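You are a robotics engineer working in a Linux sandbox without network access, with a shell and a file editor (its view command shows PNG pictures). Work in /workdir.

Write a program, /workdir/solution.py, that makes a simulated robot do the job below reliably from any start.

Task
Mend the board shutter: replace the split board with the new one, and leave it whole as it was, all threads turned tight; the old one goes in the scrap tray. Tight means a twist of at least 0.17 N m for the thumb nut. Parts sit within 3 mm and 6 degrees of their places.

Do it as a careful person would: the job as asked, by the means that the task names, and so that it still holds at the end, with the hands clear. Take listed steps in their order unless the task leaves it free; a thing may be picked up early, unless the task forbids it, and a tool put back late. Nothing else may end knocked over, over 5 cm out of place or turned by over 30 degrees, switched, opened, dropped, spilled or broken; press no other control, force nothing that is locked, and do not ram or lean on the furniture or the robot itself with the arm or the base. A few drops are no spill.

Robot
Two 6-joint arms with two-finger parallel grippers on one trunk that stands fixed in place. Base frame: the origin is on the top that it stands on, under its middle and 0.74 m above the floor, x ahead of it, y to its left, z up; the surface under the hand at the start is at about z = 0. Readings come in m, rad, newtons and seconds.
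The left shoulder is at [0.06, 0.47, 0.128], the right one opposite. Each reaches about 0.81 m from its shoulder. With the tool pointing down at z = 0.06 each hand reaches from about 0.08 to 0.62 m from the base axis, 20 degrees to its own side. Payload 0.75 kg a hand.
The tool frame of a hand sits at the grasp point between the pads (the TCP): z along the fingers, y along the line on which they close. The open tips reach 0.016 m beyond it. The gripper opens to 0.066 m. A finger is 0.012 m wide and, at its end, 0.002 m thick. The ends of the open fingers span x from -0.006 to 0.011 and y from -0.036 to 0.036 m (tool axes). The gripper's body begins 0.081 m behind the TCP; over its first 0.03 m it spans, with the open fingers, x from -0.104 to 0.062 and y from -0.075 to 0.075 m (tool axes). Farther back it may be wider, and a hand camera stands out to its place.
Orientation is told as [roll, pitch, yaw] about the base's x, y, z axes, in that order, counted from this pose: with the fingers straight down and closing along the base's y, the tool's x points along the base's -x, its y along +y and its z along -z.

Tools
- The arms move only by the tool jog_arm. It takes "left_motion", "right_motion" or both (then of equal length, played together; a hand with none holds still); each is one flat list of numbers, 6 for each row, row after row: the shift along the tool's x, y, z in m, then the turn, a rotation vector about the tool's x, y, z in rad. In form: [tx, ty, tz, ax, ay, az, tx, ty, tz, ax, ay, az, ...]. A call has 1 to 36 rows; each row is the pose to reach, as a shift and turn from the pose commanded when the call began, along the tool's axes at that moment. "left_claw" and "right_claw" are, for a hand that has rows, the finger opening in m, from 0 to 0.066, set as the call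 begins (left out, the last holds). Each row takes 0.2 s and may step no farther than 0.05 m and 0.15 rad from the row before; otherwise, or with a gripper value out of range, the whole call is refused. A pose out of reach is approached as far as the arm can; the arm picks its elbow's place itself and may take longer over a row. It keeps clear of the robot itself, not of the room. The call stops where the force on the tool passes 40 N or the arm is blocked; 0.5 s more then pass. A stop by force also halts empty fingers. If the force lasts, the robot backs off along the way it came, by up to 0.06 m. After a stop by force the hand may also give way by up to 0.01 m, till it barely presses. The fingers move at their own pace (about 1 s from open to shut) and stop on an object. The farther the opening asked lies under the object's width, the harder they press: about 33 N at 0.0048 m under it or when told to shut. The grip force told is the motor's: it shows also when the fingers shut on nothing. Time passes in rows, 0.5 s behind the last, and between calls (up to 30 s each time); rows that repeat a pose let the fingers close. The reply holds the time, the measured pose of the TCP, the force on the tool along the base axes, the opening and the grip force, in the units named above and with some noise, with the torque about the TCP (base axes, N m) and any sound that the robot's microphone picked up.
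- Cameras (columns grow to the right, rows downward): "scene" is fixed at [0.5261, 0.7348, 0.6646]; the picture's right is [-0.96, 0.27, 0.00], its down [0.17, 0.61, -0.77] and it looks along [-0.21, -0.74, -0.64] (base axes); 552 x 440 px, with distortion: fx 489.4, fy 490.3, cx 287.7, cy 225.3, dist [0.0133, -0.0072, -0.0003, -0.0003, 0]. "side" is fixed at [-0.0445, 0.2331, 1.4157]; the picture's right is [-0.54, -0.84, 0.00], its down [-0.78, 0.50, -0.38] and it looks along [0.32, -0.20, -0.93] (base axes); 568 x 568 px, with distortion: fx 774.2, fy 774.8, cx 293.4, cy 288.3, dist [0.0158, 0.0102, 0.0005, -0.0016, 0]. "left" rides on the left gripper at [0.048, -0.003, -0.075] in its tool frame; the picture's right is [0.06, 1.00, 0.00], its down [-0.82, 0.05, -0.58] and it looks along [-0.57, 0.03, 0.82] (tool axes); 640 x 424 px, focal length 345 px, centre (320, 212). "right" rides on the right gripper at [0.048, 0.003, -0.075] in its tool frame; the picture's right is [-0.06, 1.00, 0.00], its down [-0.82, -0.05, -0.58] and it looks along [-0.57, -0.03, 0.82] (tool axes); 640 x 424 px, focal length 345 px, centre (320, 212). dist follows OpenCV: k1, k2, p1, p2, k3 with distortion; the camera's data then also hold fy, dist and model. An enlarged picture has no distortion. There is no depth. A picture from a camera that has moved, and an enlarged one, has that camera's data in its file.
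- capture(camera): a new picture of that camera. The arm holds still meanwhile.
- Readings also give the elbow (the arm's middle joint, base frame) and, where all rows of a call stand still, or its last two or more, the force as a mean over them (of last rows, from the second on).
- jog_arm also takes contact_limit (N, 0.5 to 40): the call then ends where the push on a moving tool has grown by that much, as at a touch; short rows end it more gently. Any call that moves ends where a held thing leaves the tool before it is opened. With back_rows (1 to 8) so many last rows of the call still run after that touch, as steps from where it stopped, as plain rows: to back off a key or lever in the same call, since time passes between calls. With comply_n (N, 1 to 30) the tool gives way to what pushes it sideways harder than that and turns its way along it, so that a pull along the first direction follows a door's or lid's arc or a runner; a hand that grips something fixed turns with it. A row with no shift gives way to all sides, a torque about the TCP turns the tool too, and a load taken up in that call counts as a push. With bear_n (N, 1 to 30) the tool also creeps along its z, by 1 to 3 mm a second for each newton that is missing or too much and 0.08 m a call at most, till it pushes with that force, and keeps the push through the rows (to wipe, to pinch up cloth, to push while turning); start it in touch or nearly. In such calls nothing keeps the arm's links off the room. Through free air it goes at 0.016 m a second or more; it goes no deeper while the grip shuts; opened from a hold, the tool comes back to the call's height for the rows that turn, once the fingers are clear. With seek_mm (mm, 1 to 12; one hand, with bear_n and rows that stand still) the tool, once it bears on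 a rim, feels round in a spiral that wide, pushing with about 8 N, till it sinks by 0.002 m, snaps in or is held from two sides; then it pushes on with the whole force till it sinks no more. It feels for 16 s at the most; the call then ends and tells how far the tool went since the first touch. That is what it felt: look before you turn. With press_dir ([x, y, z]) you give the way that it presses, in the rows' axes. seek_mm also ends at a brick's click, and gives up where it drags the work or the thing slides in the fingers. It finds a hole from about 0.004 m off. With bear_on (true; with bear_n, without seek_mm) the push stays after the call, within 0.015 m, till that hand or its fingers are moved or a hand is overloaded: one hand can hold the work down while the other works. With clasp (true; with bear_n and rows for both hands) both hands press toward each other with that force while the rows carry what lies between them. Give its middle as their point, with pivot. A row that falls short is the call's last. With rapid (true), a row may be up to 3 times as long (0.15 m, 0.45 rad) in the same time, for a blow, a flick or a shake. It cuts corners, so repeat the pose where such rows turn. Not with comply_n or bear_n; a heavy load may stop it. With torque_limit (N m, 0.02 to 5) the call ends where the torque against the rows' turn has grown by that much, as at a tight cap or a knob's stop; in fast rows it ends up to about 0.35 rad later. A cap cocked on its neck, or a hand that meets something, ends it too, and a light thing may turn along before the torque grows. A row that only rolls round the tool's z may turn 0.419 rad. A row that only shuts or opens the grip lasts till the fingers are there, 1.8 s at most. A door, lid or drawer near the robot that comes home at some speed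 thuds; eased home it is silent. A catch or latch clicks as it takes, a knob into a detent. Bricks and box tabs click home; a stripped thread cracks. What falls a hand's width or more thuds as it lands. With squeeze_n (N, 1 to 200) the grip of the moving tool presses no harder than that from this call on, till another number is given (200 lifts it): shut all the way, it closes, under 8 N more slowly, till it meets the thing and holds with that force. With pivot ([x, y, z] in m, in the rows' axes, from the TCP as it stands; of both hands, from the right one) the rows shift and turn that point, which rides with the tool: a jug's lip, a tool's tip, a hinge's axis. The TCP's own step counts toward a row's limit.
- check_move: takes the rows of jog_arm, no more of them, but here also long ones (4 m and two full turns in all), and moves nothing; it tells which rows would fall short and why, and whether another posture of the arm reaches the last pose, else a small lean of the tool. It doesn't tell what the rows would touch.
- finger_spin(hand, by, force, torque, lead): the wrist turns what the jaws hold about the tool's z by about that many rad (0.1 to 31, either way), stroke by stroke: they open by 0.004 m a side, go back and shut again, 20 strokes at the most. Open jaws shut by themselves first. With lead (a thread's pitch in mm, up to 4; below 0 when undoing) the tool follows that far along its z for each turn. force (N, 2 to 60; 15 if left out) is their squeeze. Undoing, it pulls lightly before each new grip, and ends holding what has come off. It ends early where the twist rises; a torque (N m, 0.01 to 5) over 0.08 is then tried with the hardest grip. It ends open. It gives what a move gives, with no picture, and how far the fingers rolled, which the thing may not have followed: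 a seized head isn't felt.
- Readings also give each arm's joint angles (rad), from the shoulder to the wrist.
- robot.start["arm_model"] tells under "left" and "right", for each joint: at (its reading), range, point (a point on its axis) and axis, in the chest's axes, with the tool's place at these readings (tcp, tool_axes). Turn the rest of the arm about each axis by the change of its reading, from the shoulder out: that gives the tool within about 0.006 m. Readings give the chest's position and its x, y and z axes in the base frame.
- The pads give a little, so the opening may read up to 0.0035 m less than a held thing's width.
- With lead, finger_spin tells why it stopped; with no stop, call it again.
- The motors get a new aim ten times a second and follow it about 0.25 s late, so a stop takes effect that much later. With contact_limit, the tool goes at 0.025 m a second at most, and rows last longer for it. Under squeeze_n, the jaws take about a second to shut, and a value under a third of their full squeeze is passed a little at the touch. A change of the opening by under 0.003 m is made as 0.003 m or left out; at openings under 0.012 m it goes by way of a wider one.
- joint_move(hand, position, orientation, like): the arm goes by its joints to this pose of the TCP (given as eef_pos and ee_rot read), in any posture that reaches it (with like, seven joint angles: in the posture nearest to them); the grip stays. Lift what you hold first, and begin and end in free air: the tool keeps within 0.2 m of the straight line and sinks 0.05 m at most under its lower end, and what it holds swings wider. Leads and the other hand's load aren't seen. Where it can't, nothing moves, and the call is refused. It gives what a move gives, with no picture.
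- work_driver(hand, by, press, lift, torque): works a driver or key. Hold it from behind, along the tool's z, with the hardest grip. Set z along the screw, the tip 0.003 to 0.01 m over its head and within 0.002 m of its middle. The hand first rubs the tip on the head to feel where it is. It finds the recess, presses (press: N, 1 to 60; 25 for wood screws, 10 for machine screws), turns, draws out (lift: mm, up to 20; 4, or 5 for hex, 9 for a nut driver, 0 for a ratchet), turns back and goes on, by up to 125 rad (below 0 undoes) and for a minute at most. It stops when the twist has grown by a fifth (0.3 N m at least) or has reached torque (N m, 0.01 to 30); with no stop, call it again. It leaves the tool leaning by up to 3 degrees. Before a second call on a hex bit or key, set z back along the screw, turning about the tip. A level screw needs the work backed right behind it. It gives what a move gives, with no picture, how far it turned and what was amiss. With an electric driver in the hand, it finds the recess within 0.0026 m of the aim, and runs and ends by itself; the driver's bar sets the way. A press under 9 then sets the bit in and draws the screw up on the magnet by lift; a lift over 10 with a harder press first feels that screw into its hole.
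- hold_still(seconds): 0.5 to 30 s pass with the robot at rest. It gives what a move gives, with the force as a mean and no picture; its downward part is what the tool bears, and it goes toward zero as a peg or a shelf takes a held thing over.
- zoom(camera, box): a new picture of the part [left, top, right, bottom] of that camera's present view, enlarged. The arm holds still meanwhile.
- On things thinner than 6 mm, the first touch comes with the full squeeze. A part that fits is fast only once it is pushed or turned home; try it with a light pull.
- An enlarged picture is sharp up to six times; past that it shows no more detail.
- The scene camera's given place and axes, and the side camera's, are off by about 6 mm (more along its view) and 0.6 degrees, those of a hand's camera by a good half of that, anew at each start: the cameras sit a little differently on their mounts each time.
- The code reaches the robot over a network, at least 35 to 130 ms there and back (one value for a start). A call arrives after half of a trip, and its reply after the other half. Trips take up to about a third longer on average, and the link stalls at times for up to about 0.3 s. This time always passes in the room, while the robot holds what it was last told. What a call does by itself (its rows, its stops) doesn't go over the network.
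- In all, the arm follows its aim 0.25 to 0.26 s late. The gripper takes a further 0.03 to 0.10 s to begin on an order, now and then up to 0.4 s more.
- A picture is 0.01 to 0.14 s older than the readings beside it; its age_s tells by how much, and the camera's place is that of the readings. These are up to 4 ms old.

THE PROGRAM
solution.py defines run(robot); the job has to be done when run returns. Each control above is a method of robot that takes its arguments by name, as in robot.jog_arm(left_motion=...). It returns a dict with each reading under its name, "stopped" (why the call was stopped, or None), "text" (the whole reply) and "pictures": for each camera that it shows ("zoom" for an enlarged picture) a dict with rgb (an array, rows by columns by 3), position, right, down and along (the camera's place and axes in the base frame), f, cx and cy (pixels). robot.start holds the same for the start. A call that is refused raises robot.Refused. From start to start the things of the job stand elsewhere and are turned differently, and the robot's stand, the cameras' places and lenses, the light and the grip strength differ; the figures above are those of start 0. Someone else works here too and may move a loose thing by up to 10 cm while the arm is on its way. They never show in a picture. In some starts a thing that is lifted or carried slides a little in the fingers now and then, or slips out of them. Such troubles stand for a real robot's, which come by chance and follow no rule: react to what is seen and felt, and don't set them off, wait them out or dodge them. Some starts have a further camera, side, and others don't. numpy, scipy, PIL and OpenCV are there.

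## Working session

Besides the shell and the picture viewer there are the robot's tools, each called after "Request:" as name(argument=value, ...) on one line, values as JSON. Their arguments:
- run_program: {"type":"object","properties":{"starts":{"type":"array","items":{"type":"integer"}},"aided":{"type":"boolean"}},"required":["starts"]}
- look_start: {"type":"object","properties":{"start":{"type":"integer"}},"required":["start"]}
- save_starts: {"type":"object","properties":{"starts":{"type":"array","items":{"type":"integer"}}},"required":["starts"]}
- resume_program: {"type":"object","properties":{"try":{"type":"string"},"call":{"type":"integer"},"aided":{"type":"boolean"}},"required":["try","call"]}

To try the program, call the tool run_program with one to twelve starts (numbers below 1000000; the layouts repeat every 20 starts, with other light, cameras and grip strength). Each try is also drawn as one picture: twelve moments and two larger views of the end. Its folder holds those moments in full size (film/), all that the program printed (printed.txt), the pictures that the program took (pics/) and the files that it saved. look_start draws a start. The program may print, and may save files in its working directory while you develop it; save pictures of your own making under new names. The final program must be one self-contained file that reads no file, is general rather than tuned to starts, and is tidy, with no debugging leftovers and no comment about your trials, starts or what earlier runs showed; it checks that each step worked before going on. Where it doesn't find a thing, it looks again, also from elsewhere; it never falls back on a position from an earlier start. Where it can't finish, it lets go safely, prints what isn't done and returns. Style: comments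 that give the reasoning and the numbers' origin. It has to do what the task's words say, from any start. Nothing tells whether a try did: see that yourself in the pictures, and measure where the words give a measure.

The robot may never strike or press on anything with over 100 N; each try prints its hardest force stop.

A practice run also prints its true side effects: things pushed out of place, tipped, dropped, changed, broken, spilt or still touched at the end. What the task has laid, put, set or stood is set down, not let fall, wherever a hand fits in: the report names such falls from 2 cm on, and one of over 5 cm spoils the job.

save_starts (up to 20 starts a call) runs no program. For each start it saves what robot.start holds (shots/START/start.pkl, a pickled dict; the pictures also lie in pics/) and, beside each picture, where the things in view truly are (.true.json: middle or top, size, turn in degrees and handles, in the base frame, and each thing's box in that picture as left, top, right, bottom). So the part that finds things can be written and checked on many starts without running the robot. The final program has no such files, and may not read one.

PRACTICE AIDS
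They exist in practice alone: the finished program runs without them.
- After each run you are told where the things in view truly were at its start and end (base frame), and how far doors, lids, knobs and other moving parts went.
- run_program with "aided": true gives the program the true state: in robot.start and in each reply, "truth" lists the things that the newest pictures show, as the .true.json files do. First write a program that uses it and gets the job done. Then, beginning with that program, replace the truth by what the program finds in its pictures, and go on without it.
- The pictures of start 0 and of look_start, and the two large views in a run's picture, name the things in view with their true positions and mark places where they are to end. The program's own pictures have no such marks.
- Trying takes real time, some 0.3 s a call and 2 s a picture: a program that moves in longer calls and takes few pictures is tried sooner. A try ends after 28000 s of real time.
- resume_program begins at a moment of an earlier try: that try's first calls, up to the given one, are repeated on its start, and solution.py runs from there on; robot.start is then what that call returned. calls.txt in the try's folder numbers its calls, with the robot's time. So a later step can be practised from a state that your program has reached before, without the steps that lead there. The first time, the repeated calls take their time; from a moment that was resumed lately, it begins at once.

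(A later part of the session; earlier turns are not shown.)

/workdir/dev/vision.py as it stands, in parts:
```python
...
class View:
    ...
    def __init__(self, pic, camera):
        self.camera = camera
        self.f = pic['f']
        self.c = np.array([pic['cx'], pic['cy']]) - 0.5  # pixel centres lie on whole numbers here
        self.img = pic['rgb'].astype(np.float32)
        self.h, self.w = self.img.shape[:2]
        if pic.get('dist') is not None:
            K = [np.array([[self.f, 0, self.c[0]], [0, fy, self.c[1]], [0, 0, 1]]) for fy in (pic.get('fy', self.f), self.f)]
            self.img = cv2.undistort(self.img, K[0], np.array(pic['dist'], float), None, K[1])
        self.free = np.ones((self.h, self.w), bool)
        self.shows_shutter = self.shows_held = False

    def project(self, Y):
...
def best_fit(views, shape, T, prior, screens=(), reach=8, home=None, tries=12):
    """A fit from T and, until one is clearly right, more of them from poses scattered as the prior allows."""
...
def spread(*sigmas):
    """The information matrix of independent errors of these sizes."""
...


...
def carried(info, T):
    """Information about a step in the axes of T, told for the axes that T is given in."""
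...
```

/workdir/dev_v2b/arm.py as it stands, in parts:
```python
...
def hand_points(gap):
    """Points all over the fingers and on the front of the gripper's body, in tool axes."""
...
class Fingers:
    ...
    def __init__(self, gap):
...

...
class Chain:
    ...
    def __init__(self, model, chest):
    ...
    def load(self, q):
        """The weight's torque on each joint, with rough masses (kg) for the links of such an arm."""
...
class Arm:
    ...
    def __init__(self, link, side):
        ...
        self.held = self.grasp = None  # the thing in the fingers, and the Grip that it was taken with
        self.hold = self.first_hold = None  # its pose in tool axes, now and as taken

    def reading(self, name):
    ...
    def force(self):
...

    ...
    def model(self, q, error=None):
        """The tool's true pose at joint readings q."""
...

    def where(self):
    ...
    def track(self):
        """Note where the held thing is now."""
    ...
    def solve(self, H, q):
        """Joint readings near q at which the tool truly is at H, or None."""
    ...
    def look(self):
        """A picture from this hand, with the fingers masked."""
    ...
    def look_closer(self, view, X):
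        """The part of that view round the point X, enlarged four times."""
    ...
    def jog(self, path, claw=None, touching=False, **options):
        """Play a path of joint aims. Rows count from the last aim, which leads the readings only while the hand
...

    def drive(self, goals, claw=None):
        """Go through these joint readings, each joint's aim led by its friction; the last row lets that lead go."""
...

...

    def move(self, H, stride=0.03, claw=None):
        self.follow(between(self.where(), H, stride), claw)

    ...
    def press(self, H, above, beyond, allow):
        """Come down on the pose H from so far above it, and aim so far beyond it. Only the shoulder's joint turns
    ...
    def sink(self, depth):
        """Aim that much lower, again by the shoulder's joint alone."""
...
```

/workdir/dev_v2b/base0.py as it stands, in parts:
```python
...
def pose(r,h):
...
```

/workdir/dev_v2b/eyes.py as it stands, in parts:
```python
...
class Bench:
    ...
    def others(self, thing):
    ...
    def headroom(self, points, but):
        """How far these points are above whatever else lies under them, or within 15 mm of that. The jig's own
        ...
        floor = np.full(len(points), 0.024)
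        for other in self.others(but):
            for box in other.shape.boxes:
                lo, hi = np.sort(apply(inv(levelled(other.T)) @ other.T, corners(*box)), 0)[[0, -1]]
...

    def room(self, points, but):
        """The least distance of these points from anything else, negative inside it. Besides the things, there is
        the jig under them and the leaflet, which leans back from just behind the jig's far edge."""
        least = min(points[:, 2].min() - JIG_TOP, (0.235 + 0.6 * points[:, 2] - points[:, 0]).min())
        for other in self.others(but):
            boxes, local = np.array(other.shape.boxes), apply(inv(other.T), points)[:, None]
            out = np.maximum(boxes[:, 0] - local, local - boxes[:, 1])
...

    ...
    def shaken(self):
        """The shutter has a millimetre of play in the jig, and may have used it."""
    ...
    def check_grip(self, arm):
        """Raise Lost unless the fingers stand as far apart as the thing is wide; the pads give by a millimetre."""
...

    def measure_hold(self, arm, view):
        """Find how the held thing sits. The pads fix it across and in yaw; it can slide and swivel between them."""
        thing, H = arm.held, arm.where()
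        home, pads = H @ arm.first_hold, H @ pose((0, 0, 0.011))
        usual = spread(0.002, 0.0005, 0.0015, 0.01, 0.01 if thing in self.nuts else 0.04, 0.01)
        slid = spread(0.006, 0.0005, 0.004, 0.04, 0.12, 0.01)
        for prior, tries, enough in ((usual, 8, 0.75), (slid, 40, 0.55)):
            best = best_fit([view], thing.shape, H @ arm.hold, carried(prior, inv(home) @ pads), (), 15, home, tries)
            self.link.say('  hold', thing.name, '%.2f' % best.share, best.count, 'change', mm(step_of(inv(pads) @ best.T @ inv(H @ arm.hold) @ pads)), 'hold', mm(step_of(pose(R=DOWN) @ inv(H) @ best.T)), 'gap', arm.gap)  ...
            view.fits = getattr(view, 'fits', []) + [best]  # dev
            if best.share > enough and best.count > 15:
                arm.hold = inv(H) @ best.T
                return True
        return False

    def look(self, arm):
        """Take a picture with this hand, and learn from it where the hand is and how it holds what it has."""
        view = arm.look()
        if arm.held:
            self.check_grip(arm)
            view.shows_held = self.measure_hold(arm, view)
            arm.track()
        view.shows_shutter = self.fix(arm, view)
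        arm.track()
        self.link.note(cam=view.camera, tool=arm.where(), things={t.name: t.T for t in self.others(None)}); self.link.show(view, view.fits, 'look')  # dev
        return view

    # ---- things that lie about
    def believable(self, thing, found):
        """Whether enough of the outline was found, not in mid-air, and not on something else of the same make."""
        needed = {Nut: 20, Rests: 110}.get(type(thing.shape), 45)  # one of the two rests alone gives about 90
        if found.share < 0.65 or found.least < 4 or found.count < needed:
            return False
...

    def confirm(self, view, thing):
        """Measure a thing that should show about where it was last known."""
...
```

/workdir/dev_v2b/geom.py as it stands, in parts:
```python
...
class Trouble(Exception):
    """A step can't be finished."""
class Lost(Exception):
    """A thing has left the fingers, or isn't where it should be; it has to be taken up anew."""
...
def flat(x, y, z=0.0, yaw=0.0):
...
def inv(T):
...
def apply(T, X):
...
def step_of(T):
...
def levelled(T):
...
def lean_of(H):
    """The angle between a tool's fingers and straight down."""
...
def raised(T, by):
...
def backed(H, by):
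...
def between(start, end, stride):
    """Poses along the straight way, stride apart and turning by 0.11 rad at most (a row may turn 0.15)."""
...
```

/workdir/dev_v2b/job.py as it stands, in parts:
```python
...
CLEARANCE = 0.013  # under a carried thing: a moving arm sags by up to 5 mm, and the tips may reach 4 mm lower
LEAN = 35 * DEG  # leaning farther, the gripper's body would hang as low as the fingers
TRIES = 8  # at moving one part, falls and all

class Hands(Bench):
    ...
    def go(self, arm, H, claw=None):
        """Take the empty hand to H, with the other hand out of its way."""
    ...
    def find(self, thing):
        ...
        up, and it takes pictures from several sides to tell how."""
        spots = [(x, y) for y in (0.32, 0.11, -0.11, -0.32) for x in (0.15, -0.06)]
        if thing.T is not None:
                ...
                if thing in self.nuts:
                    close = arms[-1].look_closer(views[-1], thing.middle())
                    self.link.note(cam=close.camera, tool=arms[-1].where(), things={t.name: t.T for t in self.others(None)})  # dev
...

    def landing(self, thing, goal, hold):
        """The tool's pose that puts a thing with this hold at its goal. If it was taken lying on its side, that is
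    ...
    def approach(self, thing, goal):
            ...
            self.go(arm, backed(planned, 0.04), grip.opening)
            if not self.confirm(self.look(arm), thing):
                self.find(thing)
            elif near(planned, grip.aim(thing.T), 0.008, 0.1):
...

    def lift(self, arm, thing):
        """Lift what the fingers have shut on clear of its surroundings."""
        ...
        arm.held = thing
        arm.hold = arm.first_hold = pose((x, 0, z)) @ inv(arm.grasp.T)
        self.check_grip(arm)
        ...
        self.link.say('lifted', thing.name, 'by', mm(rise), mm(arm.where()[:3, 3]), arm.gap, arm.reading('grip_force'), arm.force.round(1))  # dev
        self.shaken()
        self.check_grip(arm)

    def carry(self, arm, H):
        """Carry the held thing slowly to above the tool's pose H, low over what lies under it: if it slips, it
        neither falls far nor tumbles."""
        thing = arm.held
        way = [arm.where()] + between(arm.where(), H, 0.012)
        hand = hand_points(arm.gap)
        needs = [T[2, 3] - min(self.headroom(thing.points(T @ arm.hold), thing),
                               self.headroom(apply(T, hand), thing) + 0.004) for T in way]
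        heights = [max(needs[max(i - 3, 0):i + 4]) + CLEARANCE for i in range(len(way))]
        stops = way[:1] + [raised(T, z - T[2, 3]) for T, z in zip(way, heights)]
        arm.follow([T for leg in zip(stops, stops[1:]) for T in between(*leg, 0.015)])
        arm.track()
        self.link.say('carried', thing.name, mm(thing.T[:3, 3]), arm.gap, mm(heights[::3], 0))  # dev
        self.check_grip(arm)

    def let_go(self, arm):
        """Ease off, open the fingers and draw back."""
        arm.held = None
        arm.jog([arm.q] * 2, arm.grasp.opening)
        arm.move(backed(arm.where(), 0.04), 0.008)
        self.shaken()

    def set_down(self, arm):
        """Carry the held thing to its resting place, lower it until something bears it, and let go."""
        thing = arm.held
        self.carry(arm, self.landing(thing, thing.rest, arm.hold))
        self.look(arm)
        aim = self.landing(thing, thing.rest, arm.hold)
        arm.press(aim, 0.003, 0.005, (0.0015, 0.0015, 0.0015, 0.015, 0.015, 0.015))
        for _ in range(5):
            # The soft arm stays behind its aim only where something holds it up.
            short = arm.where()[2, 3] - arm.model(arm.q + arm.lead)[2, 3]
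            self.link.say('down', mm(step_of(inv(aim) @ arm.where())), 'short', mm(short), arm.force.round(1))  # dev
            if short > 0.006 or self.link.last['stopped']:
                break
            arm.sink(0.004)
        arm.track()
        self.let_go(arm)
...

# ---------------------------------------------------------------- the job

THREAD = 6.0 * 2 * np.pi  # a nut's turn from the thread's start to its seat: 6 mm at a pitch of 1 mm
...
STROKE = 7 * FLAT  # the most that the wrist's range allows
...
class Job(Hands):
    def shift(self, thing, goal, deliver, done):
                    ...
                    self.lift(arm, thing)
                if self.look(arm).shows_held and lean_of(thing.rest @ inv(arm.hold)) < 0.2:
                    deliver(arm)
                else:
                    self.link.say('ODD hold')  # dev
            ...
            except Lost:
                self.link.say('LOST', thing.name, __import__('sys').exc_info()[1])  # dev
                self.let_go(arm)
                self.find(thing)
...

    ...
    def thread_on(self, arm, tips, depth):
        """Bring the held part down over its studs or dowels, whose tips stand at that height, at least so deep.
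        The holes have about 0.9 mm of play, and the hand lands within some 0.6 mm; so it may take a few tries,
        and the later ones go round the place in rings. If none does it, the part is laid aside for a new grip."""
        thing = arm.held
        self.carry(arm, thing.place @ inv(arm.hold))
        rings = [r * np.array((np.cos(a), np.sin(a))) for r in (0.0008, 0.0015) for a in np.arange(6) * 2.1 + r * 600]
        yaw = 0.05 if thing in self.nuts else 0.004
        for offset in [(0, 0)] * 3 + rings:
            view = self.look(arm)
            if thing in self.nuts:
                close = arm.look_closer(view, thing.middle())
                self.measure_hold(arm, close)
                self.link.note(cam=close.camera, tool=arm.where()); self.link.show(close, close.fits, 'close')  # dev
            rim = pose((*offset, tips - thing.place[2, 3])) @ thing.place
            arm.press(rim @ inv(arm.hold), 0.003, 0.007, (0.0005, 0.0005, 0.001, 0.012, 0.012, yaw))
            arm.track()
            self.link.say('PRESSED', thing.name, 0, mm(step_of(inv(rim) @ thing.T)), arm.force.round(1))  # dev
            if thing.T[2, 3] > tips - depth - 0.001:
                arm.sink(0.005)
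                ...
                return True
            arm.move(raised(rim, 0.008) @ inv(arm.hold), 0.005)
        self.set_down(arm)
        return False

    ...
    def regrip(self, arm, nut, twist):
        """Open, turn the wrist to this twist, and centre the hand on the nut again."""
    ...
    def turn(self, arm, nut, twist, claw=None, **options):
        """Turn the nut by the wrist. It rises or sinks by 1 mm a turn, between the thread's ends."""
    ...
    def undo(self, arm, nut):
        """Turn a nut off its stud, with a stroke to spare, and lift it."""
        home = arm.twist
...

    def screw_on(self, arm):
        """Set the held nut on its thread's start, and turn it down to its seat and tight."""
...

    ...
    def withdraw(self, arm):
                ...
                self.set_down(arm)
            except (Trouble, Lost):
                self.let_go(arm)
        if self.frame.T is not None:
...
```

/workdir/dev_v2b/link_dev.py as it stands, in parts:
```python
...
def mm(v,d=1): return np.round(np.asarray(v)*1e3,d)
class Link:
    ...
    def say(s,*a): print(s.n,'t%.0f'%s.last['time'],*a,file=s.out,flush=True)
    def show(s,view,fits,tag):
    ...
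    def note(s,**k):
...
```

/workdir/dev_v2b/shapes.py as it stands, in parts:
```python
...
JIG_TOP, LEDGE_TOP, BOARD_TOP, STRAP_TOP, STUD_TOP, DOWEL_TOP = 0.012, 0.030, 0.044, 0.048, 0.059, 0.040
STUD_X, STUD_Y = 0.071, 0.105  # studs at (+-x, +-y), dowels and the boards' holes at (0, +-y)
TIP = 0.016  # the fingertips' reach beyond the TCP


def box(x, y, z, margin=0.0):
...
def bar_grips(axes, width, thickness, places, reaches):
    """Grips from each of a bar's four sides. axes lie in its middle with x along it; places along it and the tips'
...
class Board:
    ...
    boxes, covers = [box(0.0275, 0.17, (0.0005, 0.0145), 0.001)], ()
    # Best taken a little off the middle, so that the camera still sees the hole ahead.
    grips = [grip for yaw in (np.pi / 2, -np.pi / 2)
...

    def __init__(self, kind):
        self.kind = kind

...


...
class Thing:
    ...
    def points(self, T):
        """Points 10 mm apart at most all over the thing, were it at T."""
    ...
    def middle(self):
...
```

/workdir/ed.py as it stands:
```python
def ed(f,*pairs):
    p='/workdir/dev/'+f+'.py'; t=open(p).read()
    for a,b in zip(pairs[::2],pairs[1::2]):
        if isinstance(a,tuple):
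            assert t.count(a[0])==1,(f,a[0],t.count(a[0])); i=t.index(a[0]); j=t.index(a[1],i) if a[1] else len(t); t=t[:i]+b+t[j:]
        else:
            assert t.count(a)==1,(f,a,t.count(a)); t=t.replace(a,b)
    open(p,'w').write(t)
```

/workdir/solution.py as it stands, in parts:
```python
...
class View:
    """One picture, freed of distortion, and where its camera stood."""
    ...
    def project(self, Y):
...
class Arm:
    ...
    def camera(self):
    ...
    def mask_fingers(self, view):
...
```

View /workdir/v/m.png

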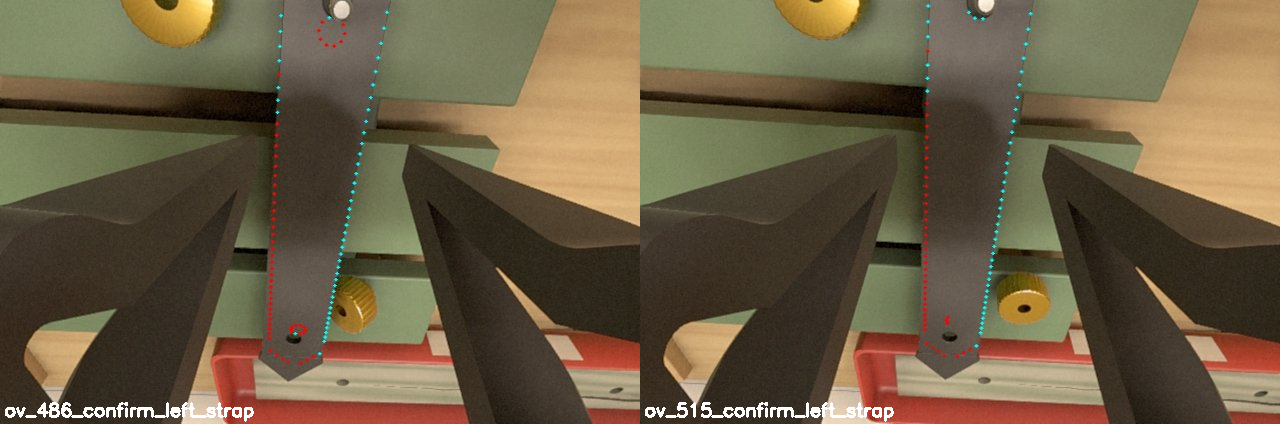

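```bash
cd /workdir; cat > /tmp/a.py <<'E'
from ed import ed
ed('shapes',
'''TIP = 0.016  # the fingertips' reach beyond the TCP
''','''TIP = 0.016  # the fingertips' reach beyond the TCP
PADS = pose((0.0034, 0, 0.011))  # the middle of what the pads touch, in tool axes
''',
('    # Best taken a little off the middle','    def __init__(self, kind)'),
'''    # Best taken with its middle between the pads; off balance, it would swivel if the grip gave.
    grips = [grip for yaw in (np.pi / 2, -np.pi / 2)
             for grip in bar_grips(flat(0, 0, 0.007, yaw), 0.055, 0.014, (0.004, 0.02, -0.012, 0.04), (0.011, 0.007))]

''')
ed('arm',
"        self.hold = self.first_hold = None  # its pose in tool axes, now and as taken\n",
"        self.hold = self.likely_hold = None  # its pose in tool axes as last seen, and as it was taken or slid to\n        self.hold_seen = False\n",
('    def drive(self, goals, claw=None):','    def move(self, H'),
'''    def drive(self, goals, claw=None, **options):
        """Go through these joint readings, each joint's aim led by its friction; the last row lets that lead go.
        Tells why the move was stopped, if it was."""
        path, last, way = [], self.q, np.zeros(6)
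        for q in goals:
            turned = np.abs(q - last) > 0.001
            way = np.where(turned, np.sign(q - last), way)
            last = np.where(turned, q, last)
            path.append(q + way * self.BAND)
        while len(path) > 33:  # a call takes 36 rows
            stopped = self.jog(path[:24], claw, touching=True, **options)['stopped']
            if stopped:
                return stopped
            path = path[24:]
        return self.jog(path + [path[-1]] * 2 + [goals[-1]], claw, **options)['stopped']

    def follow(self, poses, claw=None, **options):
        goals = [self.q]
        for H in poses:
            goals.append(self.solve(H, goals[-1]))
            if goals[-1] is None:
                raise Trouble('the %s arm does not reach %s' % (self.side, np.round(H[:3, 3], 3)))
        return self.drive(goals[1:], claw, **options)

''')
ed('eyes',
('''        """The least distance of these points''','        for other in self.others(but):\n            boxes, local'),
'''        """The least distance of these points from anything else, negative inside it. Besides the things, there is
        the jig under them, which begins at x = -0.134, and the leaflet, which leans back from behind its far edge."""
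        x, _, z = points.T
        least = min((z - JIG_TOP * (x > -0.134)).min(), (0.235 + 0.6 * z - x).min())
''',
('    def measure_hold(self, arm, view):','    def look(self, arm):'),
'''    def measure_hold(self, arm, view):
        """Find how the held thing sits. The pads fix it across and in yaw; it can slide and swivel between them."""
        thing, H = arm.held, arm.where()
        home, pads = H @ arm.likely_hold, H @ PADS
        usual = spread(0.002, 0.0005, 0.0015, 0.01, 0.01 if thing in self.nuts else 0.04, 0.01)
        slid = spread(0.006, 0.0005, 0.004, 0.04, 0.12, 0.01)
        for prior, tries, enough in ((usual, 8, 0.75), (slid, 40, 0.65)):
            best = best_fit([view], thing.shape, H @ arm.hold, carried(prior, inv(home) @ pads), (), 15, home, tries)
            self.link.say('  hold', thing.name, '%.2f' % best.share, best.count, 'change', mm(step_of(inv(pads) @ best.T @ inv(H @ arm.hold) @ pads)), 'slide', mm(step_of(inv(PADS) @ inv(H) @ best.T @ arm.grasp.T @ PADS)), 'gap', arm.gap)  # dev
            view.fits = getattr(view, 'fits', []) + [best]  # dev
            if best.share > enough and best.count > 15:
                arm.hold = inv(H) @ best.T
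                if prior is slid:
                    arm.likely_hold = arm.hold
                return True
        return False

    def slide(self, arm):
        """The step by which the held thing sits otherwise between the pads than its grip was meant."""
        return step_of(inv(PADS) @ arm.hold @ arm.grasp.T @ PADS)

    def sits_well(self, arm):
        """Whether the held thing has been seen to sit so that it can be put on pins with an upright hand."""
        upright = lean_of(inv(arm.hold)) < 0.15
        return arm.hold_seen and upright and np.linalg.norm(self.slide(arm)[:3]) < 0.006

''',
'''            view.shows_held = self.measure_hold(arm, view)
            arm.track()
''','''            arm.hold_seen = self.measure_hold(arm, view)
            arm.track()
            if self.slide(arm)[2] > 0.007:  # the tips reach 8 to 12 mm down its sides
                raise Lost('the %s has slid to the fingertips' % arm.held.name)
''',
'''        """Whether enough of the outline was found, not in mid-air, and not on something else of the same make."""''',
'''        """Whether enough of the outline was found, in the right colour, not in mid-air, and not on something else
        of the same make."""''',
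'found.count < needed:','found.count < needed or found.stained > 0.3 * found.count:')
ed('vision',"        self.shows_shutter = self.shows_held = False\n","        self.shows_shutter = False\n")
ed('job',
'''TRIES = 8''','''SNAG = 12  # N; a growth of the push by this much is more than the joints' friction makes, so a thing has caught
TRIES = 8''',
"for x in (0.15, -0.06)]","for x in (0.15, -0.06, -0.27)]",
"        arm.hold = arm.first_hold = pose","        arm.hold = arm.likely_hold = pose",
('''        self.shaken()
        self.check_grip(arm)

    def carry''','# ---------------------------------------------------------------- the job'),
'''        self.shaken()
        self.look(arm)

    def low_way(self, arm, H, clearance):
        """Poses that take the held thing to above the tool's pose H, so far over whatever lies under it."""
        thing = arm.held
        way = [arm.where()] + between(arm.where(), H, 0.012)
        hand = hand_points(arm.gap)
        needs = [T[2, 3] - min(self.headroom(thing.points(T @ arm.hold), thing),
                               self.headroom(apply(T, hand), thing) + 0.004) for T in way]
        heights = [max(needs[max(i - 3, 0):i + 4]) + clearance for i in range(len(way))]
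        stops = way[:1] + [raised(T, z - T[2, 3]) for T, z in zip(way, heights)]
        return [T for leg in zip(stops, stops[1:]) for T in between(*leg, 0.015)]

    def carry(self, arm, goal):
        """Carry the held thing to above its goal, slowly and low: if it slips, it neither falls far nor tumbles.
        A picture after each 12 rows tells whether it has slid. Where that doesn't show, or it has caught on
        something, it is carried higher."""
        snags = 0
        while snags < 3:
            clearance = CLEARANCE * (1 + snags + (not arm.hold_seen))
            path = self.low_way(arm, self.landing(arm.held, goal, arm.hold), clearance)
            leg = path if len(path) < 17 else path[:12]
            stopped = arm.follow(leg, contact_limit=SNAG)
            self.link.say('carried', arm.held.name, len(leg), 'of', len(path), mm(arm.where()[:3, 3]), arm.gap, arm.force.round(1))  # dev
            self.look(arm)
            if stopped:
                snags += 1
            elif leg is path:
                return
        raise Lost('the %s keeps catching on something' % arm.held.name)

    def let_go(self, arm):
        """Ease off, open the fingers and draw back."""
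        arm.held = None
        arm.jog([arm.q] * 2, arm.grasp.opening)
        arm.move(backed(arm.where(), 0.04), 0.008)
        self.shaken()

    def put_down(self, arm):
        """Lower what the fingers may still hold until something bears it, and let go."""
        for _ in range(12 if arm.held and arm.gap > 0.003 else 0):
            # The soft arm stays behind its aim only where something holds it up.
            short = arm.where()[2, 3] - arm.model(arm.q + arm.lead)[2, 3]
            self.link.say('down', mm(arm.where()[:3, 3]), 'short', mm(short), arm.force.round(1))  # dev
            if short > 0.006 or self.link.last['stopped']:
                break
            arm.sink(0.004)
        arm.track()
        self.let_go(arm)

    def set_down(self, arm):
        """Carry the held thing to its resting place, and put it down there."""
        thing = arm.held
        self.carry(arm, thing.rest)
        arm.press(self.landing(thing, thing.rest, arm.hold), 0.003, 0.005, (0.0015, 0.0015, 0.0015, 0.015, 0.015, 0.015))
        self.put_down(arm)
        thing.T = levelled(thing.T)


''',
('                if self.look(arm).shows_held and','                if not self.confirm(self.look(arm), thing):\n                    self.link.say(\'NOT'),
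'''                deliver(arm)
''',
'''__import__('sys').exc_info()[1])  # dev
                self.let_go(arm)''','''__import__('sys').exc_info()[1])  # dev
                self.put_down(arm)''',
('''        """Bring the held part down over its studs''','''            rim = pose((*offset'''),
'''        """Bring the held part down over its studs or dowels, whose tips stand at that height, at least so deep.
        The holes have about 0.9 mm of play, and the hand lands within some 0.6 mm; so it may take a few tries,
        and the later ones go round the place in rings. If none does it, or the part sits badly in the fingers, it
        is laid aside for a new grip."""
        thing = arm.held
        if self.sits_well(arm):
            self.carry(arm, thing.place)
        rings = [r * np.array((np.cos(a), np.sin(a))) for r in (0.0008, 0.0015) for a in np.arange(6) * 2.1 + r * 600]
        yaw = 0.05 if thing in self.nuts else 0.004
        for offset in [(0, 0)] * 3 + rings:
            if thing in self.nuts:
                close = arm.look_closer(thing.middle())
                self.measure_hold(arm, close)
                self.link.note(cam=close.camera, tool=arm.where()); self.link.show(close, close.fits, 'close')  # dev
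            if not self.sits_well(arm) or np.linalg.norm((thing.T - thing.place)[:2, 3]) > 0.01:
                self.link.say('ODD hold')  # dev
                break
''',
'''            arm.move(raised(rim, 0.008) @ inv(arm.hold), 0.005)
''','''            arm.move(raised(rim, 0.008) @ inv(arm.hold), 0.005)
            self.look(arm)
''',
('''        """Turn a nut off its stud, with''','    def screw_on'),
'''        """Turn a nut off its stud, with a stroke to spare, and lift it. The last stroke ends with the wrist as
        it began, for the nut must not be turned back while it could still catch the thread."""
        home = arm.twist
        nut.turned, nut.tight = THREAD, False
        while nut.turned > -0.9 * STROKE:
            self.regrip(arm, nut, STROKE / 2)
            end = home if nut.turned + home - arm.twist < -0.9 * STROKE + 0.5 else -STROKE / 2
            if self.turn(arm, nut, end, 0):
                raise Lost('the nut does not turn')
        self.lift(arm, nut)

''',
"close = arms[-1].look_closer(views[-1], thing.middle())","close = arms[-1].look_closer(thing.middle())",
'''            except (Trouble, Lost):
                self.let_go(arm)''','''            except (Trouble, Lost):
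                self.put_down(arm)''')
E
python3 - < /tmp/a.py; grep -n "look_closer" -A8 dev/arm.py; grep -h "stroke" runs/019_start14/out.txt | head -12 | cut -c1-120
```

```text
159:    def look_closer(self, view, X):
160-        """The part of that view round the point X, enlarged four times."""
161-        size = np.array((view.w, view.h))
162-        corner = np.int32(np.clip(view.project(apply(inv(view.camera), X)) - size / 8, 0, 0.75 * size))
163-        reply = self.link.call('zoom', camera=self.side, box=np.r_[corner, corner + size // 4].tolist())
164-        return self.mask_fingers(View(reply['pictures']['zoom'], self.camera()))
165-
166-    def mask_fingers(self, view):
167-        hidden = np.zeros((view.h, view.w), np.uint8)
30 t79   stroke turned 32.25 [-0.1  0.3 19.6] 0.0238 -0.08 [0.9 1.  1.4]
32 t86   stroke turned 26.79 [-0.8  0.5 19.1] 0.0239 -0.03 [-0.4 -1.5  4.4]
34 t94   stroke turned 21.36 [-1.2  0.4 18.9] 0.0239 -0.07 [-0.8 -1.9  3.8]
36 t102   stroke turned 15.92 [-1.4  0.1 18. ] 0.0238 -0.06 [-0.2 -1.6  3.3]
38 t109   stroke turned 10.47 [-1.3  0.4 17.4] 0.0237 -0.04 [-1.3 -3.4  3.8]
42 t119   stroke turned 5.00 [ 0.1  0.6 17.4] 0.0223 -0.1 [ 0.9  2.8 -0.1]
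45 t128   stroke turned -0.47 [-1.1 -0.8 18.5] 0.0223 -0.05 [-2.4 -0.7  1.3]
47 t135   stroke turned -5.92 [-0.4 -0.1 19.2] 0.0223 -0.03 [1.1 1.  0.9]
69 t169   stroke turned 32.23 [-1.7 -0.8 18.2] 0.0223 -0.08 [-2.8 -2.2  1.9]
71 t176   stroke turned 26.79 [ 0.6 -0.3 18.8] 0.0223 -0.06 [-0.7  0.6  2.7]
74 t185   stroke turned 21.33 [ 1.2  0.1 18.4] 0.0223 -0.06 [0.6 0.9 1.6]
76 t193   stroke turned 15.87 [ 1.3  0.4 18.5] 0.0224 -0.07 [ 0.  -0.6 -0.3]
```

```bash
cd /workdir; cat > /tmp/a.py <<'E'
from ed import ed
ed('job',
('''        while nut.turned > -0.9 * STROKE:''','    def screw_on'),
'''        while nut.turned + home - arm.twist > -0.9 * STROKE:
            if self.turn(arm, nut, -STROKE / 2, 0):
                raise Lost('the nut does not turn')
            self.regrip(arm, nut, STROKE / 2)
        self.turn(arm, nut, home, 0)
        self.lift(arm, nut)

''')
ed('arm',
'''        return self.mask_fingers(View(picture, self.camera()))

    def look_closer(self, view, X):
        """The part of that view round the point X, enlarged four times."""
        size = np.array((view.w, view.h))
        corner = np.int32(np.clip(view.project(apply(inv(view.camera), X)) - size / 8, 0, 0.75 * size))
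''','''        self.view = self.mask_fingers(View(picture, self.camera()))
        return self.view

    def look_closer(self, X):
        """The part of that picture round the point X, enlarged four times."""
        size = np.array((self.view.w, self.view.h))
        corner = np.int32(np.clip(self.view.project(apply(inv(self.camera()), X)) - size / 8, 0, 0.75 * size))
''',
"        self.fixed_at = None\n        self.lead","        self.fixed_at = self.view = None\n        self.lead")
ed('run_dev',"('link','chain','held','grasp','drive')","('link','chain','held','grasp','drive','view')")
E
python3 - < /tmp/a.py; ./mk dev; python3 -m pyflakes solution.py 2>/dev/null | head; python3 -c "import ast;ast.parse(open('solution.py').read())"; cat dev/cfg.json
```

```text
1669 lines dev
{"until":99}
```

Request:
run_program(starts=[25,26])

```text
start 25: the program ran to its end; ended at 1143 s after 525 calls; force stops 0; side effects: none; picture: runs/020_start25/film.png
truly, at the start (base frame, m): new board middle [0.471, -0.275, 0.031], turned -90.0 degrees; strap hinge middle [0.289, 0.05, 0.053], turned -90.0 degrees; strap hinge middle [0.289, -0.16, 0.053], turned -90.0 degrees; thumb nut middle [0.229, 0.05, 0.056], turned -90.0 degrees; thumb nut middle [0.371, 0.05, 0.056], turned -90.0 degrees; thumb nut middle [0.229, -0.16, 0.056], turned -90.0 degrees; thumb nut middle [0.371, -0.16, 0.056], turned -90.0 degrees; split board middle [0.3, -0.055, 0.037], turned -90.0 degrees; scrap top [0.47, 0.18, 0.016], turned -90.0 degrees; board shutter middle [0.3, -0.055, 0.036], turned -90.0 degrees; scrap tray middle [0.47, 0.18, 0.027], turned -90.0 degrees; repair jig board middle [0.346, -0.055, 0.012], turned -90.0 degrees; nut dish middle [0.3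, -0.365, 0.019], turned -90.0 degrees; leaflet middle [0.626, -0.055, 0.133], turned -90.0 degrees
truly, at the end (base frame, m): new board middle [0.3, -0.054, 0.037], turned -90.0 degrees; strap hinge middle [0.288, 0.05, 0.053], turned -90.0 degrees; strap hinge middle [0.289, -0.159, 0.053], turned -90.0 degrees; thumb nut middle [0.229, 0.05, 0.056], turned -124.0 degrees; thumb nut middle [0.371, 0.05, 0.056], turned -127.0 degrees; thumb nut middle [0.229, -0.16, 0.056], turned -129.0 degrees; thumb nut middle [0.371, -0.16, 0.056], turned -128.0 degrees; split board middle [0.47, 0.182, 0.023], turned -90.0 degrees; scrap top [0.47, 0.18, 0.016], turned -90.0 degrees; nut dish middle [0.3, -0.365, 0.019], turned -90.0 degrees; roller sleeve middle [0.327, 0.682, 0.056], turned -90.0 degrees; paint caddy middle [0.311, 0.755, 0.036], turned -90.0 degrees; scrap tray middle [0.47, 0.18, 0.027], turned -90.0 degrees; board shutter middle [0.3, -0.055, 0.036], turned -90.0 degrees; repair jig board middle [0.346, -0.055, 0.012], turned -90.0 degrees
done at 1142.7

start 26: the program ran to its end; ended at 312 s after 135 calls; force stops 0; side effects: none; picture: runs/020_start26/film.png
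truly, at the start (base frame, m): new board middle [0.471, -0.275, 0.031], turned -90.0 degrees; strap hinge middle [0.289, 0.05, 0.053], turned -90.0 degrees; strap hinge middle [0.289, -0.16, 0.053], turned -90.0 degrees; thumb nut middle [0.229, 0.05, 0.056], turned -90.0 degrees; thumb nut middle [0.371, 0.05, 0.056], turned -90.0 degrees; thumb nut middle [0.229, -0.16, 0.056], turned -90.0 degrees; thumb nut middle [0.371, -0.16, 0.056], turned -90.0 degrees; split board middle [0.3, -0.055, 0.037], turned -90.0 degrees; scrap top [0.47, 0.18, 0.016], turned -90.0 degrees; board shutter middle [0.3, -0.055, 0.036], turned -90.0 degrees; repair jig board middle [0.346, -0.055, 0.012], turned -90.0 degrees; nut dish middle [0.3, -0.365, 0.019], turned -90.0 degrees; scrap tray middle [0.47, 0.18, 0.027], turned -90.0 degrees; leaflet middle [0.626, -0.055, 0.133], turned -90.0 degrees
truly, at the end (base frame, m): new board middle [0.471, -0.275, 0.031], turned -90.0 degrees; strap hinge middle [0.288, 0.049, 0.053], turned -90.0 degrees; strap hinge middle [0.288, -0.161, 0.053], turned -90.0 degrees; thumb nut middle [0.228, 0.049, 0.056], turned 39.0 degrees; thumb nut middle [0.37, 0.049, 0.056], turned -90.0 degrees; thumb nut middle [0.228, -0.115, 0.052], turned -115.0 degrees; thumb nut middle [0.369, -0.116, 0.052], turned -117.0 degrees; split board middle [0.299, -0.056, 0.037], turned -90.0 degrees; scrap top [0.47, 0.18, 0.016], turned -90.0 degrees; board shutter middle [0.299, -0.056, 0.036], turned -90.0 degrees; repair jig board middle [0.346, -0.055, 0.012], turned -90.0 degrees; nut dish middle [0.3, -0.365, 0.019], turned -90.0 degrees; scrap tray middle [0.47, 0.18, 0.027], turned -90.0 degrees; leaflet middle [0.626, -0.055, 0.133], turned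 -90.0 degrees
FAILED take off the near left nut Trouble('the left arm does not reach [-0.102  0.094  0.142]')
```

```bash
cd /workdir; awk '$1>=96' runs/020_start26/out.txt | cut -c1-220 | tail -50; python3 rep.py 020_start25; grep carried runs/020_start25/out.txt | cut -c1-150
```

```text
121 t283 FOUND near left nut [-70.9 104.8  49.    0.    0.    0. ]
121 t283   chose left cost 0.39 grip 0 [ 0.   0.  19.5] lean 0 0 room 3.5
123 t292   fix left 0.95 146 px 3.4 surprise [-0.8  0.8 -0.6] [0.4 2.  0.9] at [-67.9 102.5 107.5]
123 t292   confirm near left nut 1.00 52 change [ 0.3 -0.3 -0.4 -2.  -3.1 -0. ] at [-70.6 104.4  48.6  -2.   -3.1  -0. ]
128 t299 at near left nut [ 0.9 -1.4 -3.7  9.2 -2.2  1.5] [-1.1 -0.1 11.3]
129 t301   stroke turned 36.09 [-3.3  4.8 23.8] 0.0237 -0.09 [-7.7 13.7 15.1]
133 t309    ! jog_arm stopped in row 4 (left hand): the held thing left the tool; the commanded pose is now the measured one
133 t309 LOST near left nut the fingers are 32 mm apart
135 t312 Traceback (most recent call last):
  File "solution.py", line 1398, in shift
    self.undo(arm, thing)
    ~~~~~~~~~^^^^^^^^^^^^
  File "solution.py", line 1516, in undo
    if self.turn(arm, nut, -STROKE / 2, 0):
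       ~~~~~~~~~^^^^^^^^^^^^^^^^^^^^^^^^^^
  File "solution.py", line 1503, in turn
    self.check_grip(arm)
    ~~~~~~~~~~~~~~~^^^^^
  File "solution.py", line 1080, in check_grip
    raise Lost('the fingers are %.0f mm apart' % (arm.gap / MM))
<run_path>.Lost: the fingers are 32 mm apart
During handling of the above exception, another exception occurred:
Traceback (most recent call last):
  File "solution.py", line 1662, in run
    step(*args)
    ~~~~^^^^^^^
  File "solution.py", line 1419, in put_aside
    self.shift(thing, lambda: thing.rest, self.set_down, self.lies_aside)
    ~~~~~~~~~~^^^^^^^^^^^^^^^^^^^^^^^^^^^^^^^^^^^^^^^^^^^^^^^^^^^^^^^^^^^
  File "solution.py", line 1409, in shift
    self.find(thing)
    ~~~~~~~~~^^^^^^^
  File "solution.py", line 1243, in find
    arms, views = zip(*(self.look_from(x + dx, y + dy, y) for dx, dy in stands))
                  ~~~^^^^^^^^^^^^^^^^^^^^^^^^^^^^^^^^^^^^^^^^^^^^^^^^^^^^^^^^^^^
  File "solution.py", line 1243, in <genexpr>
    arms, views = zip(*(self.look_from(x + dx, y + dy, y) for dx, dy in stands))
                        ~~~~~~~~~~~~~~^^^^^^^^^^^^^^^^^^^
  File "solution.py", line 1229, in look_from
    self.go(arm, H, OPEN)
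    ~~~~~~~^^^^^^^^^^^^^^
  File "solution.py", line 1207, in go
    self.fly(arm, H, claw)
    ~~~~~~~~^^^^^^^^^^^^^^
  File "solution.py", line 1219, in fly
    arm.follow([T for leg in legs for T in between(*leg)], claw)
    ~~~~~~~~~~^^^^^^^^^^^^^^^^^^^^^^^^^^^^^^^^^^^^^^^^^^^^^^^^^^
  File "solution.py", line 918, in follow
    raise Trouble('the %s arm does not reach %s' % (self.side, np.round(H[:3, 3], 3)))
<run_path>.Trouble: the left arm does not reach [-0.102  0.094  0.142]
##### runs/020_start25 done at 1142.7
228 t534   hold split board 0.62 82 change [-0.8  0.1  0.3  0.1  1.9 -0.7] slide [-3.1  0.1 -0.7  0.1  1.9 -0.7] gap 0.0542
234 t553   hold split board 0.62 82 change [ 0.8  0.  -0.5 -0.5 -4.3  0.1] slide [-3.4  0.  -0.8  0.1 -3.4 -1.3] gap 0.0542
234 t553   hold split board 0.70 83 change [ 2.4  0.  -0.5  2.5 -4.8  0. ] slide [-1.8  0.1 -0.8  3.1 -3.9 -1.3] gap 0.0542
245 t578   confirm new board 1.00 123 change [ 4.4  3.3 -1.  -2.4 -3.   1.2] at [ 171.4 -221.3   24.4    3.2    4.2   -0. ]
280 t642   fix right 0.68 34 px 8.4 surprise [0.1 0.4 0.6] [-0.2 -0.5 -0.2] at [ -22.8 -199.    69.2]
304 t687   fix left 0.67 46 px 18.8 surprise [ 0.7 -1.5  0.4] [-0.5 -0.2  1.6] at [-28.8 199.4  71.7]
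presses [1, 1, 1, 1, 1, 1, 1]
46 t129 carried near right nut 6 of 6 [-70.7 -62.5  92.5] 0.0223 [-0.2 -2.4 -1.8]
83 t221 carried far right nut 6 of 6 [ 68.4 -59.5  96.3] 0.0223 [-1.  -2.4 -1.3]
123 t319 carried near left nut 6 of 6 [-70.1  60.8  96.2] 0.0221 [-0.7  4.4 -1.4]
163 t416 carried far left nut 6 of 6 [ 75.8  60.9 100.5] 0.0223 [ 0.8 -1.1 -0.3]
184 t453 carried left strap 12 of 21 [-34.1 218.3  73.9] 0.0295 [ 1.4 -2.5 -2.9]
186 t459 carried left strap 11 of 11 [-34.2 325.4  68.5] 0.0295 [-0.2  0.3 -1.9]
205 t495 carried right strap 12 of 20 [ -20.3 -217.7   72.6] 0.0295 [ 2.   1.7 -2.1]
207 t500 carried right strap 10 of 10 [ -14.  -308.9   65.6] 0.0295 [ 0.5 -0.2 -1.7]
229 t542 carried split board 12 of 28 [67.9 92.2 89.3] 0.0542 [ 4.3 -5.  -0.9]
231 t549 carried split board 12 of 18 [136.9 193.7  92.5] 0.0542 [-0.5 -0.1 -1.8]
233 t553 carried split board 9 of 9 [173.7 231.5  79.6] 0.0542 [-0.8  0.7 -1.5]
252 t593 carried new board 12 of 27 [ 106.  -143.9   91.5] 0.0544 [ 1.3  0.7 -1.9]
254 t601 carried new board 12 of 17 [ 35.2 -48.2  93.7] 0.0544 [ 0.9  0.8 -0.7]
256 t605 carried new board 8 of 8 [ 0.2 -4.7 92.1] 0.0544 [-2.1 -2.2 -1.3]
279 t642 carried right strap 12 of 21 [ -22.8 -199.    69.2] 0.0295 [-1.5 -1.5 -2.7]
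281 t649 carried right strap 10 of 10 [ -30.6 -103.1   84.2] 0.0295 [ 0.5  0.9 -2.3]
303 t687 carried left strap 12 of 21 [-28.8 199.4  71.7] 0.0295 [-1.8  1.8 -2.7]
305 t694 carried left strap 10 of 10 [-28.5 103.7  85.8] 0.0295 [ 0.4  0.3 -2.6]
327 t726 carried far left nut 5 of 5 [ 72.  104.4  93.9] 0.0221 [ 2.7 -3.7  0.1]
379 t831 carried near left nut 5 of 5 [-69.8 102.9  91.9] 0.0221 [ 1.7 -4.4 -0.5]
431 t942 carried far right nut 6 of 6 [  69.2 -104.1   95.3] 0.0223 [ 2.7  1.8 -0.7]
482 t1048 carried near right nut 5 of 5 [ -71.9 -104.5   89.3] 0.0221 [ 0.5  0.9 -0.6]
```

```bash
cd /workdir; awk '$1>=84 && $1<=122' runs/020_start26/out.txt | grep -v '^ *File' | cut -c1-200 | head -50; python3 - <<'E'
import pickle,numpy as np
log=pickle.load(open('runs/020_start26/log.pkl','rb'))
for i in range(92,135):
    n,k,r=log[i]
    print(i+1,n[:3],len(k.get('left_motion',[]))//6,k.get('left_claw'),r['time'],(r['stopped'] or '')[:60],r['left_eef_pos'],r['left_wrist_force'],r['left_ft_torque'][2],r['left_finger_gap'],r['left_joint angles'][-1])
E
ls runs/020_start26 | grep -E "ov_(09|1)"
```

```text
84 t218   stroke turned 1.47 [-1.5 -0.4 19.6] 0.0223 -0.05 [ 0.  -1.9  4.8]
86 t226   stroke turned -3.97 [ 0.1  0.1 20.6] 0.0223 -0.04 [-0.2 -0.7  0.3]
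88 t232   stroke turned -5.91 [-1.2 -0.  20.1] 0.0223 -0.07 [-1.2 -0.7  1.5]
89 t234 lifted far right nut by 17.5 [  67.9 -105.3   86.4] 0.0223 33.1 [-0.   0.1 -0.8]
90 t234   hold far right nut 1.00 35 change [-0.7 -0.3  0.2  0.   1.6  0.5] slide [-2.  -0.3  0.8  0.   1.6  0.5] gap 0.0223
90 t234   fix right 0.88 76 px 5.4 surprise [ 1.2  0.  -0. ] [0.  1.  1.3] at [  67.9 -105.3   86.4]
91 t238 carried far right nut 6 of 6 [ 70.2 -61.   97.2] 0.0223 [-2.2 -2.5 -1. ]
92 t238   hold far right nut 0.94 33 change [-0.   0.  -0.  -0.3 -1.3 -0. ] slide [-2.  -0.3  0.7 -0.3  0.3  0.5] gap 0.0223
92 t238   fix right 1.00 110 px 2.7 surprise [-0.2  0.2 -0.2] [1.8 0.6 0.3] at [ 70.2 -61.   97.2]
96 t243 hover [-0.6  0.  -1.3] [-3.5  2.1  0.6]
97 t245 down [ 69.1 -59.5  64.2] short 9.5 [-1.  -2.6  1.6]
100 t248   fix right 1.00 123 px 5.5 surprise [-0.9  0.5 -0.2] [0.3 0.8 0.7] at [ 70.1 -58.8 104. ]
100 t248   confirm far right nut 1.00 52 change [-1.   0.4  0.2  3.6 -2.7  0. ] at [ 70.1 -59.4  44.2   3.6  -2.7   1.3]
100 t248 ===== 3 take off the near left nut cpu 21
100 t248   chose left cost 0.38 grip 0 [ 0.   0.  19.5] lean 0 0 room 2.5
103 t256   fix left 0.95 128 px 12.4 surprise [-1.2  2.7  1.1] [0.9 1.9 5. ] at [-70.2 109.2 100.3]
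103 t256   confirm near left nut 1.00 49 change [-0.3 -0.3  1.2 -0.8  0.3 -0. ] at [-71.3 104.7  49.2  -0.8   0.3  -0. ]
107 t263 at near left nut [-1.  -1.4 -4.3  7.1 -2.8 -1.9] [ 0.  -0.6 11.8]
108 t265   stroke turned 36.09 [-3.6  4.9 23.8] 0.0239 -0.09 [-5.7 10.6 17.4]
109 t268    ! jog_arm stopped in row 10 (left hand): the arm was blocked (hand on something outside); the commanded pose is now the measured one
112 t272    ! jog_arm stopped in row 4 (left hand): the held thing left the tool; the commanded pose is now the measured one
112 t272 LOST near left nut the fingers are 32 mm apart
116 t278   fix left 0.95 261 px 8.0 surprise [ 1.7 -0.6 -0.3] [ 0.3 -1.7 -7.6] at [-171.2   66.   223.3]
118 t281   fix left 0.89 211 px 5.1 surprise [-1.  -0.5  0.3] [ 0.1 -1.1 -0.6] at [-171.9  144.2  219.9]
120 t283   fix left 0.96 183 px 4.2 surprise [ 0.3 -0.1 -0.2] [-0.2  0.2  0.4] at [-70.3 107.8 221.7]
120 t283   scan near left nut [('0.87', 136, 64, -71.0, 105.0, 49.0, 2), ('0.87', 135, 63, -71.0, 104.0, 49.0, 2), ('0.86', 134, 63, -71.0, 105.0, 49.0, 2)]
121 t283   scan near left nut [('0.50', 26, 12, -75.0, 109.0, 49.0, 35), ('0.45', 29, 13, -71.0, 98.0, 64.0, 134), ('0.48', 25, 10, -72.0, 111.0, 49.0, 39)]
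121 t283 FOUND near left nut [-70.9 104.8  49.    0.    0.    0. ]
121 t283   chose left cost 0.39 grip 0 [ 0.   0.  19.5] lean 0 0 room 3.5
93 jog 0 None 239.6  [0.2691, 0.4487, 0.1927] [-0.8, 0.3, -0.1] 0.04 0.066 0.072
94 jog 0 None 240.8  [0.2691, 0.4487, 0.1927] [0.5, 0.2, 0.6] -0.02 0.066 0.072
95 jog 0 None 242.0  [0.2691, 0.4487, 0.1927] [-0.6, 0.4, -0.6] 0.02 0.066 0.072
96 jog 0 None 243.2  [0.2691, 0.4487, 0.1927] [-0.2, 0.0, 0.2] 0.01 0.066 0.072
97 jog 0 None 245.0  [0.2691, 0.4487, 0.1927] [0.3, -0.7, 0.3] -0.01 0.066 0.072
98 jog 0 None 245.9  [0.2691, 0.4487, 0.1927] [0.4, -0.2, 0.7] -0.01 0.066 0.072
99 jog 0 None 248.2  [0.2691, 0.4487, 0.1927] [-0.4, 0.2, -0.1] -0.02 0.066 0.072
100 cap 0 None 248.2  [0.2691, 0.4487, 0.1927] [-0.4, 0.2, -0.1] -0.02 0.066 0.072
101 jog 0 None 252.1  [0.2691, 0.4487, 0.1927] [-0.5, -0.3, 0.0] -0.01 0.066 0.072
102 jog 17 0.035500000000000004 256.5  [0.2361, 0.059, 0.0929] [-1.9, 2.9, -0.5] -0.01 0.0361 1.126
103 cap 0 None 256.5  [0.2361, 0.059, 0.0929] [-1.9, 2.9, -0.5] -0.01 0.0361 1.126
104 jog 5 None 258.3  [0.2368, 0.0506, 0.0764] [-0.4, 0.0, -0.3] 0.0 0.0361 1.129
105 jog 7 None 260.3  [0.2367, 0.0502, 0.0642] [-0.8, 0.5, 7.8] 0.04 0.0363 1.124
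106 jog 3 None 261.6  [0.2367, 0.0503, 0.0642] [-0.2, 0.7, 9.2] 0.01 0.0361 1.126
107 jog 3 None 262.7  [0.2367, 0.0504, 0.0642] [0.0, -0.6, 11.8] -0.02 0.0361 1.126
108 jog 5 0.0 264.7  [0.2326, 0.0571, 0.0647] [-5.5, 10.7, 17.4] -0.09 0.0239 2.733
109 jog 15 0.035500000000000004 267.9 stopped in row 10 (left hand): the arm was blocked (hand on  [0.2376, 0.0528, 0.0608] [-1.2, -1.6, 4.4] 1.47 0.0515 0.339
110 jog 3 None 269.1  [0.2383, 0.0534, 0.0607] [0.0, -1.8, 1.1] 0.92 0.0501 0.363
111 jog 3 None 270.3  [0.2383, 0.0534, 0.0607] [0.0, -0.7, 3.9] 0.98 0.0501 0.363
112 jog 7 0.0 271.5 stopped in row 4 (left hand): the held thing left the tool;  [0.2375, 0.0541, 0.0605] [1.5, 1.9, 1.1] -0.96 0.0315 1.244
113 jog 2 0.035500000000000004 272.7  [0.2381, 0.0535, 0.0602] [1.0, -1.3, 0.2] 0.06 0.0352 1.25
114 jog 8 None 274.9  [0.2373, 0.0542, 0.0956] [0.0, -1.4, -0.7] 0.04 0.0352 1.25
115 jog 11 0.066 278.1  [0.1382, 0.0112, 0.2143] [0.5, -1.3, 0.4] -0.01 0.066 1.356
116 cap 0 None 278.1  [0.1382, 0.0112, 0.2143] [0.5, -1.3, 0.4] -0.01 0.066 1.356
117 jog 9 0.066 280.6  [0.1345, 0.0901, 0.2122] [0.9, -1.7, 0.8] 0.04 0.066 1.337
118 cap 0 None 280.6  [0.1345, 0.0901, 0.2122] [0.9, -1.7, 0.8] 0.04 0.066 1.337
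119 jog 9 0.066 283.2  [0.2365, 0.0544, 0.2127] [-1.4, 4.4, -1.7] 0.01 0.066 1.136
120 cap 0 None 283.2  [0.2365, 0.0544, 0.2127] [-1.4, 4.4, -1.7] 0.01 0.066 1.136
121 zoo 0 None 283.2  [0.2365, 0.0544, 0.2127] [-1.4, 4.4, -1.7] 0.01 0.066 1.136
122 jog 9 0.035500000000000004 291.9  [0.238, 0.0496, 0.0985] [1.6, -1.7, 0.4] 0.08 0.0361 1.131
123 cap 0 None 291.9  [0.238, 0.0496, 0.0985] [1.6, -1.7, 0.4] 0.08 0.0361 1.131
124 jog 5 None 293.6  [0.2351, 0.0513, 0.0759] [-0.4, 1.9, 0.4] -0.03 0.0361 1.131
125 jog 3 None 294.8  [0.2349, 0.0514, 0.0738] [0.6, 0.9, -0.5] -0.02 0.0361 1.131
126 jog 6 None 296.6  [0.2354, 0.049, 0.0642] [-0.9, 1.1, 4.2] -0.04 0.0361 1.133
127 jog 3 None 297.8  [0.2353, 0.0492, 0.0643] [-0.3, -0.8, 7.6] 0.02 0.0359 1.133
128 jog 3 None 299.2  [0.2354, 0.0491, 0.0643] [-1.1, -0.1, 11.3] -0.04 0.0361 1.133
129 jog 5 0.0 301.0  [0.2317, 0.0564, 0.0647] [-7.4, 13.8, 15.1] -0.09 0.0237 2.738
130 jog 15 0.035500000000000004 305.2  [0.2447, 0.0559, 0.0601] [-1.5, 3.7, 9.6] 2.16 0.0446 -2.66
131 jog 3 None 306.4  [0.2447, 0.0562, 0.0601] [1.0, 1.4, 10.1] 2.07 0.0444 -2.667
132 jog 3 None 307.6  [0.2447, 0.0563, 0.0601] [5.2, 2.9, 8.9] 2.08 0.0446 -2.667
133 jog 15 0.0 309.0 stopped in row 4 (left hand): the held thing left the tool;  [0.2359, 0.0534, 0.0601] [-0.6, -1.0, 2.7] 0.95 0.0317 -2.171
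134 jog 2 0.035500000000000004 310.0  [0.2365, 0.0526, 0.06] [0.9, -1.2, -0.1] 0.07 0.0357 -2.211
135 jog 8 None 312.2  [0.2368, 0.0546, 0.0959] [0.9, -0.3, -1.0] -0.07 0.0357 -2.211
ov_090_look.jpg
ov_092_look.jpg
ov_100_confirm_far_right_nut.jpg
ov_100_look.jpg
ov_103_confirm_near_left_nut.jpg
ov_103_look.jpg
ov_116_look.jpg
ov_118_look.jpg
ov_120_look.jpg
ov_120_scan0_near_left_nut.jpg
ov_120_scan1_near_left_nut.jpg
ov_120_scan2_near_left_nut.jpg
ov_121_scan0_near_left_nut.jpg
ov_123_confirm_near_left_nut.jpg
ov_123_look.jpg
```

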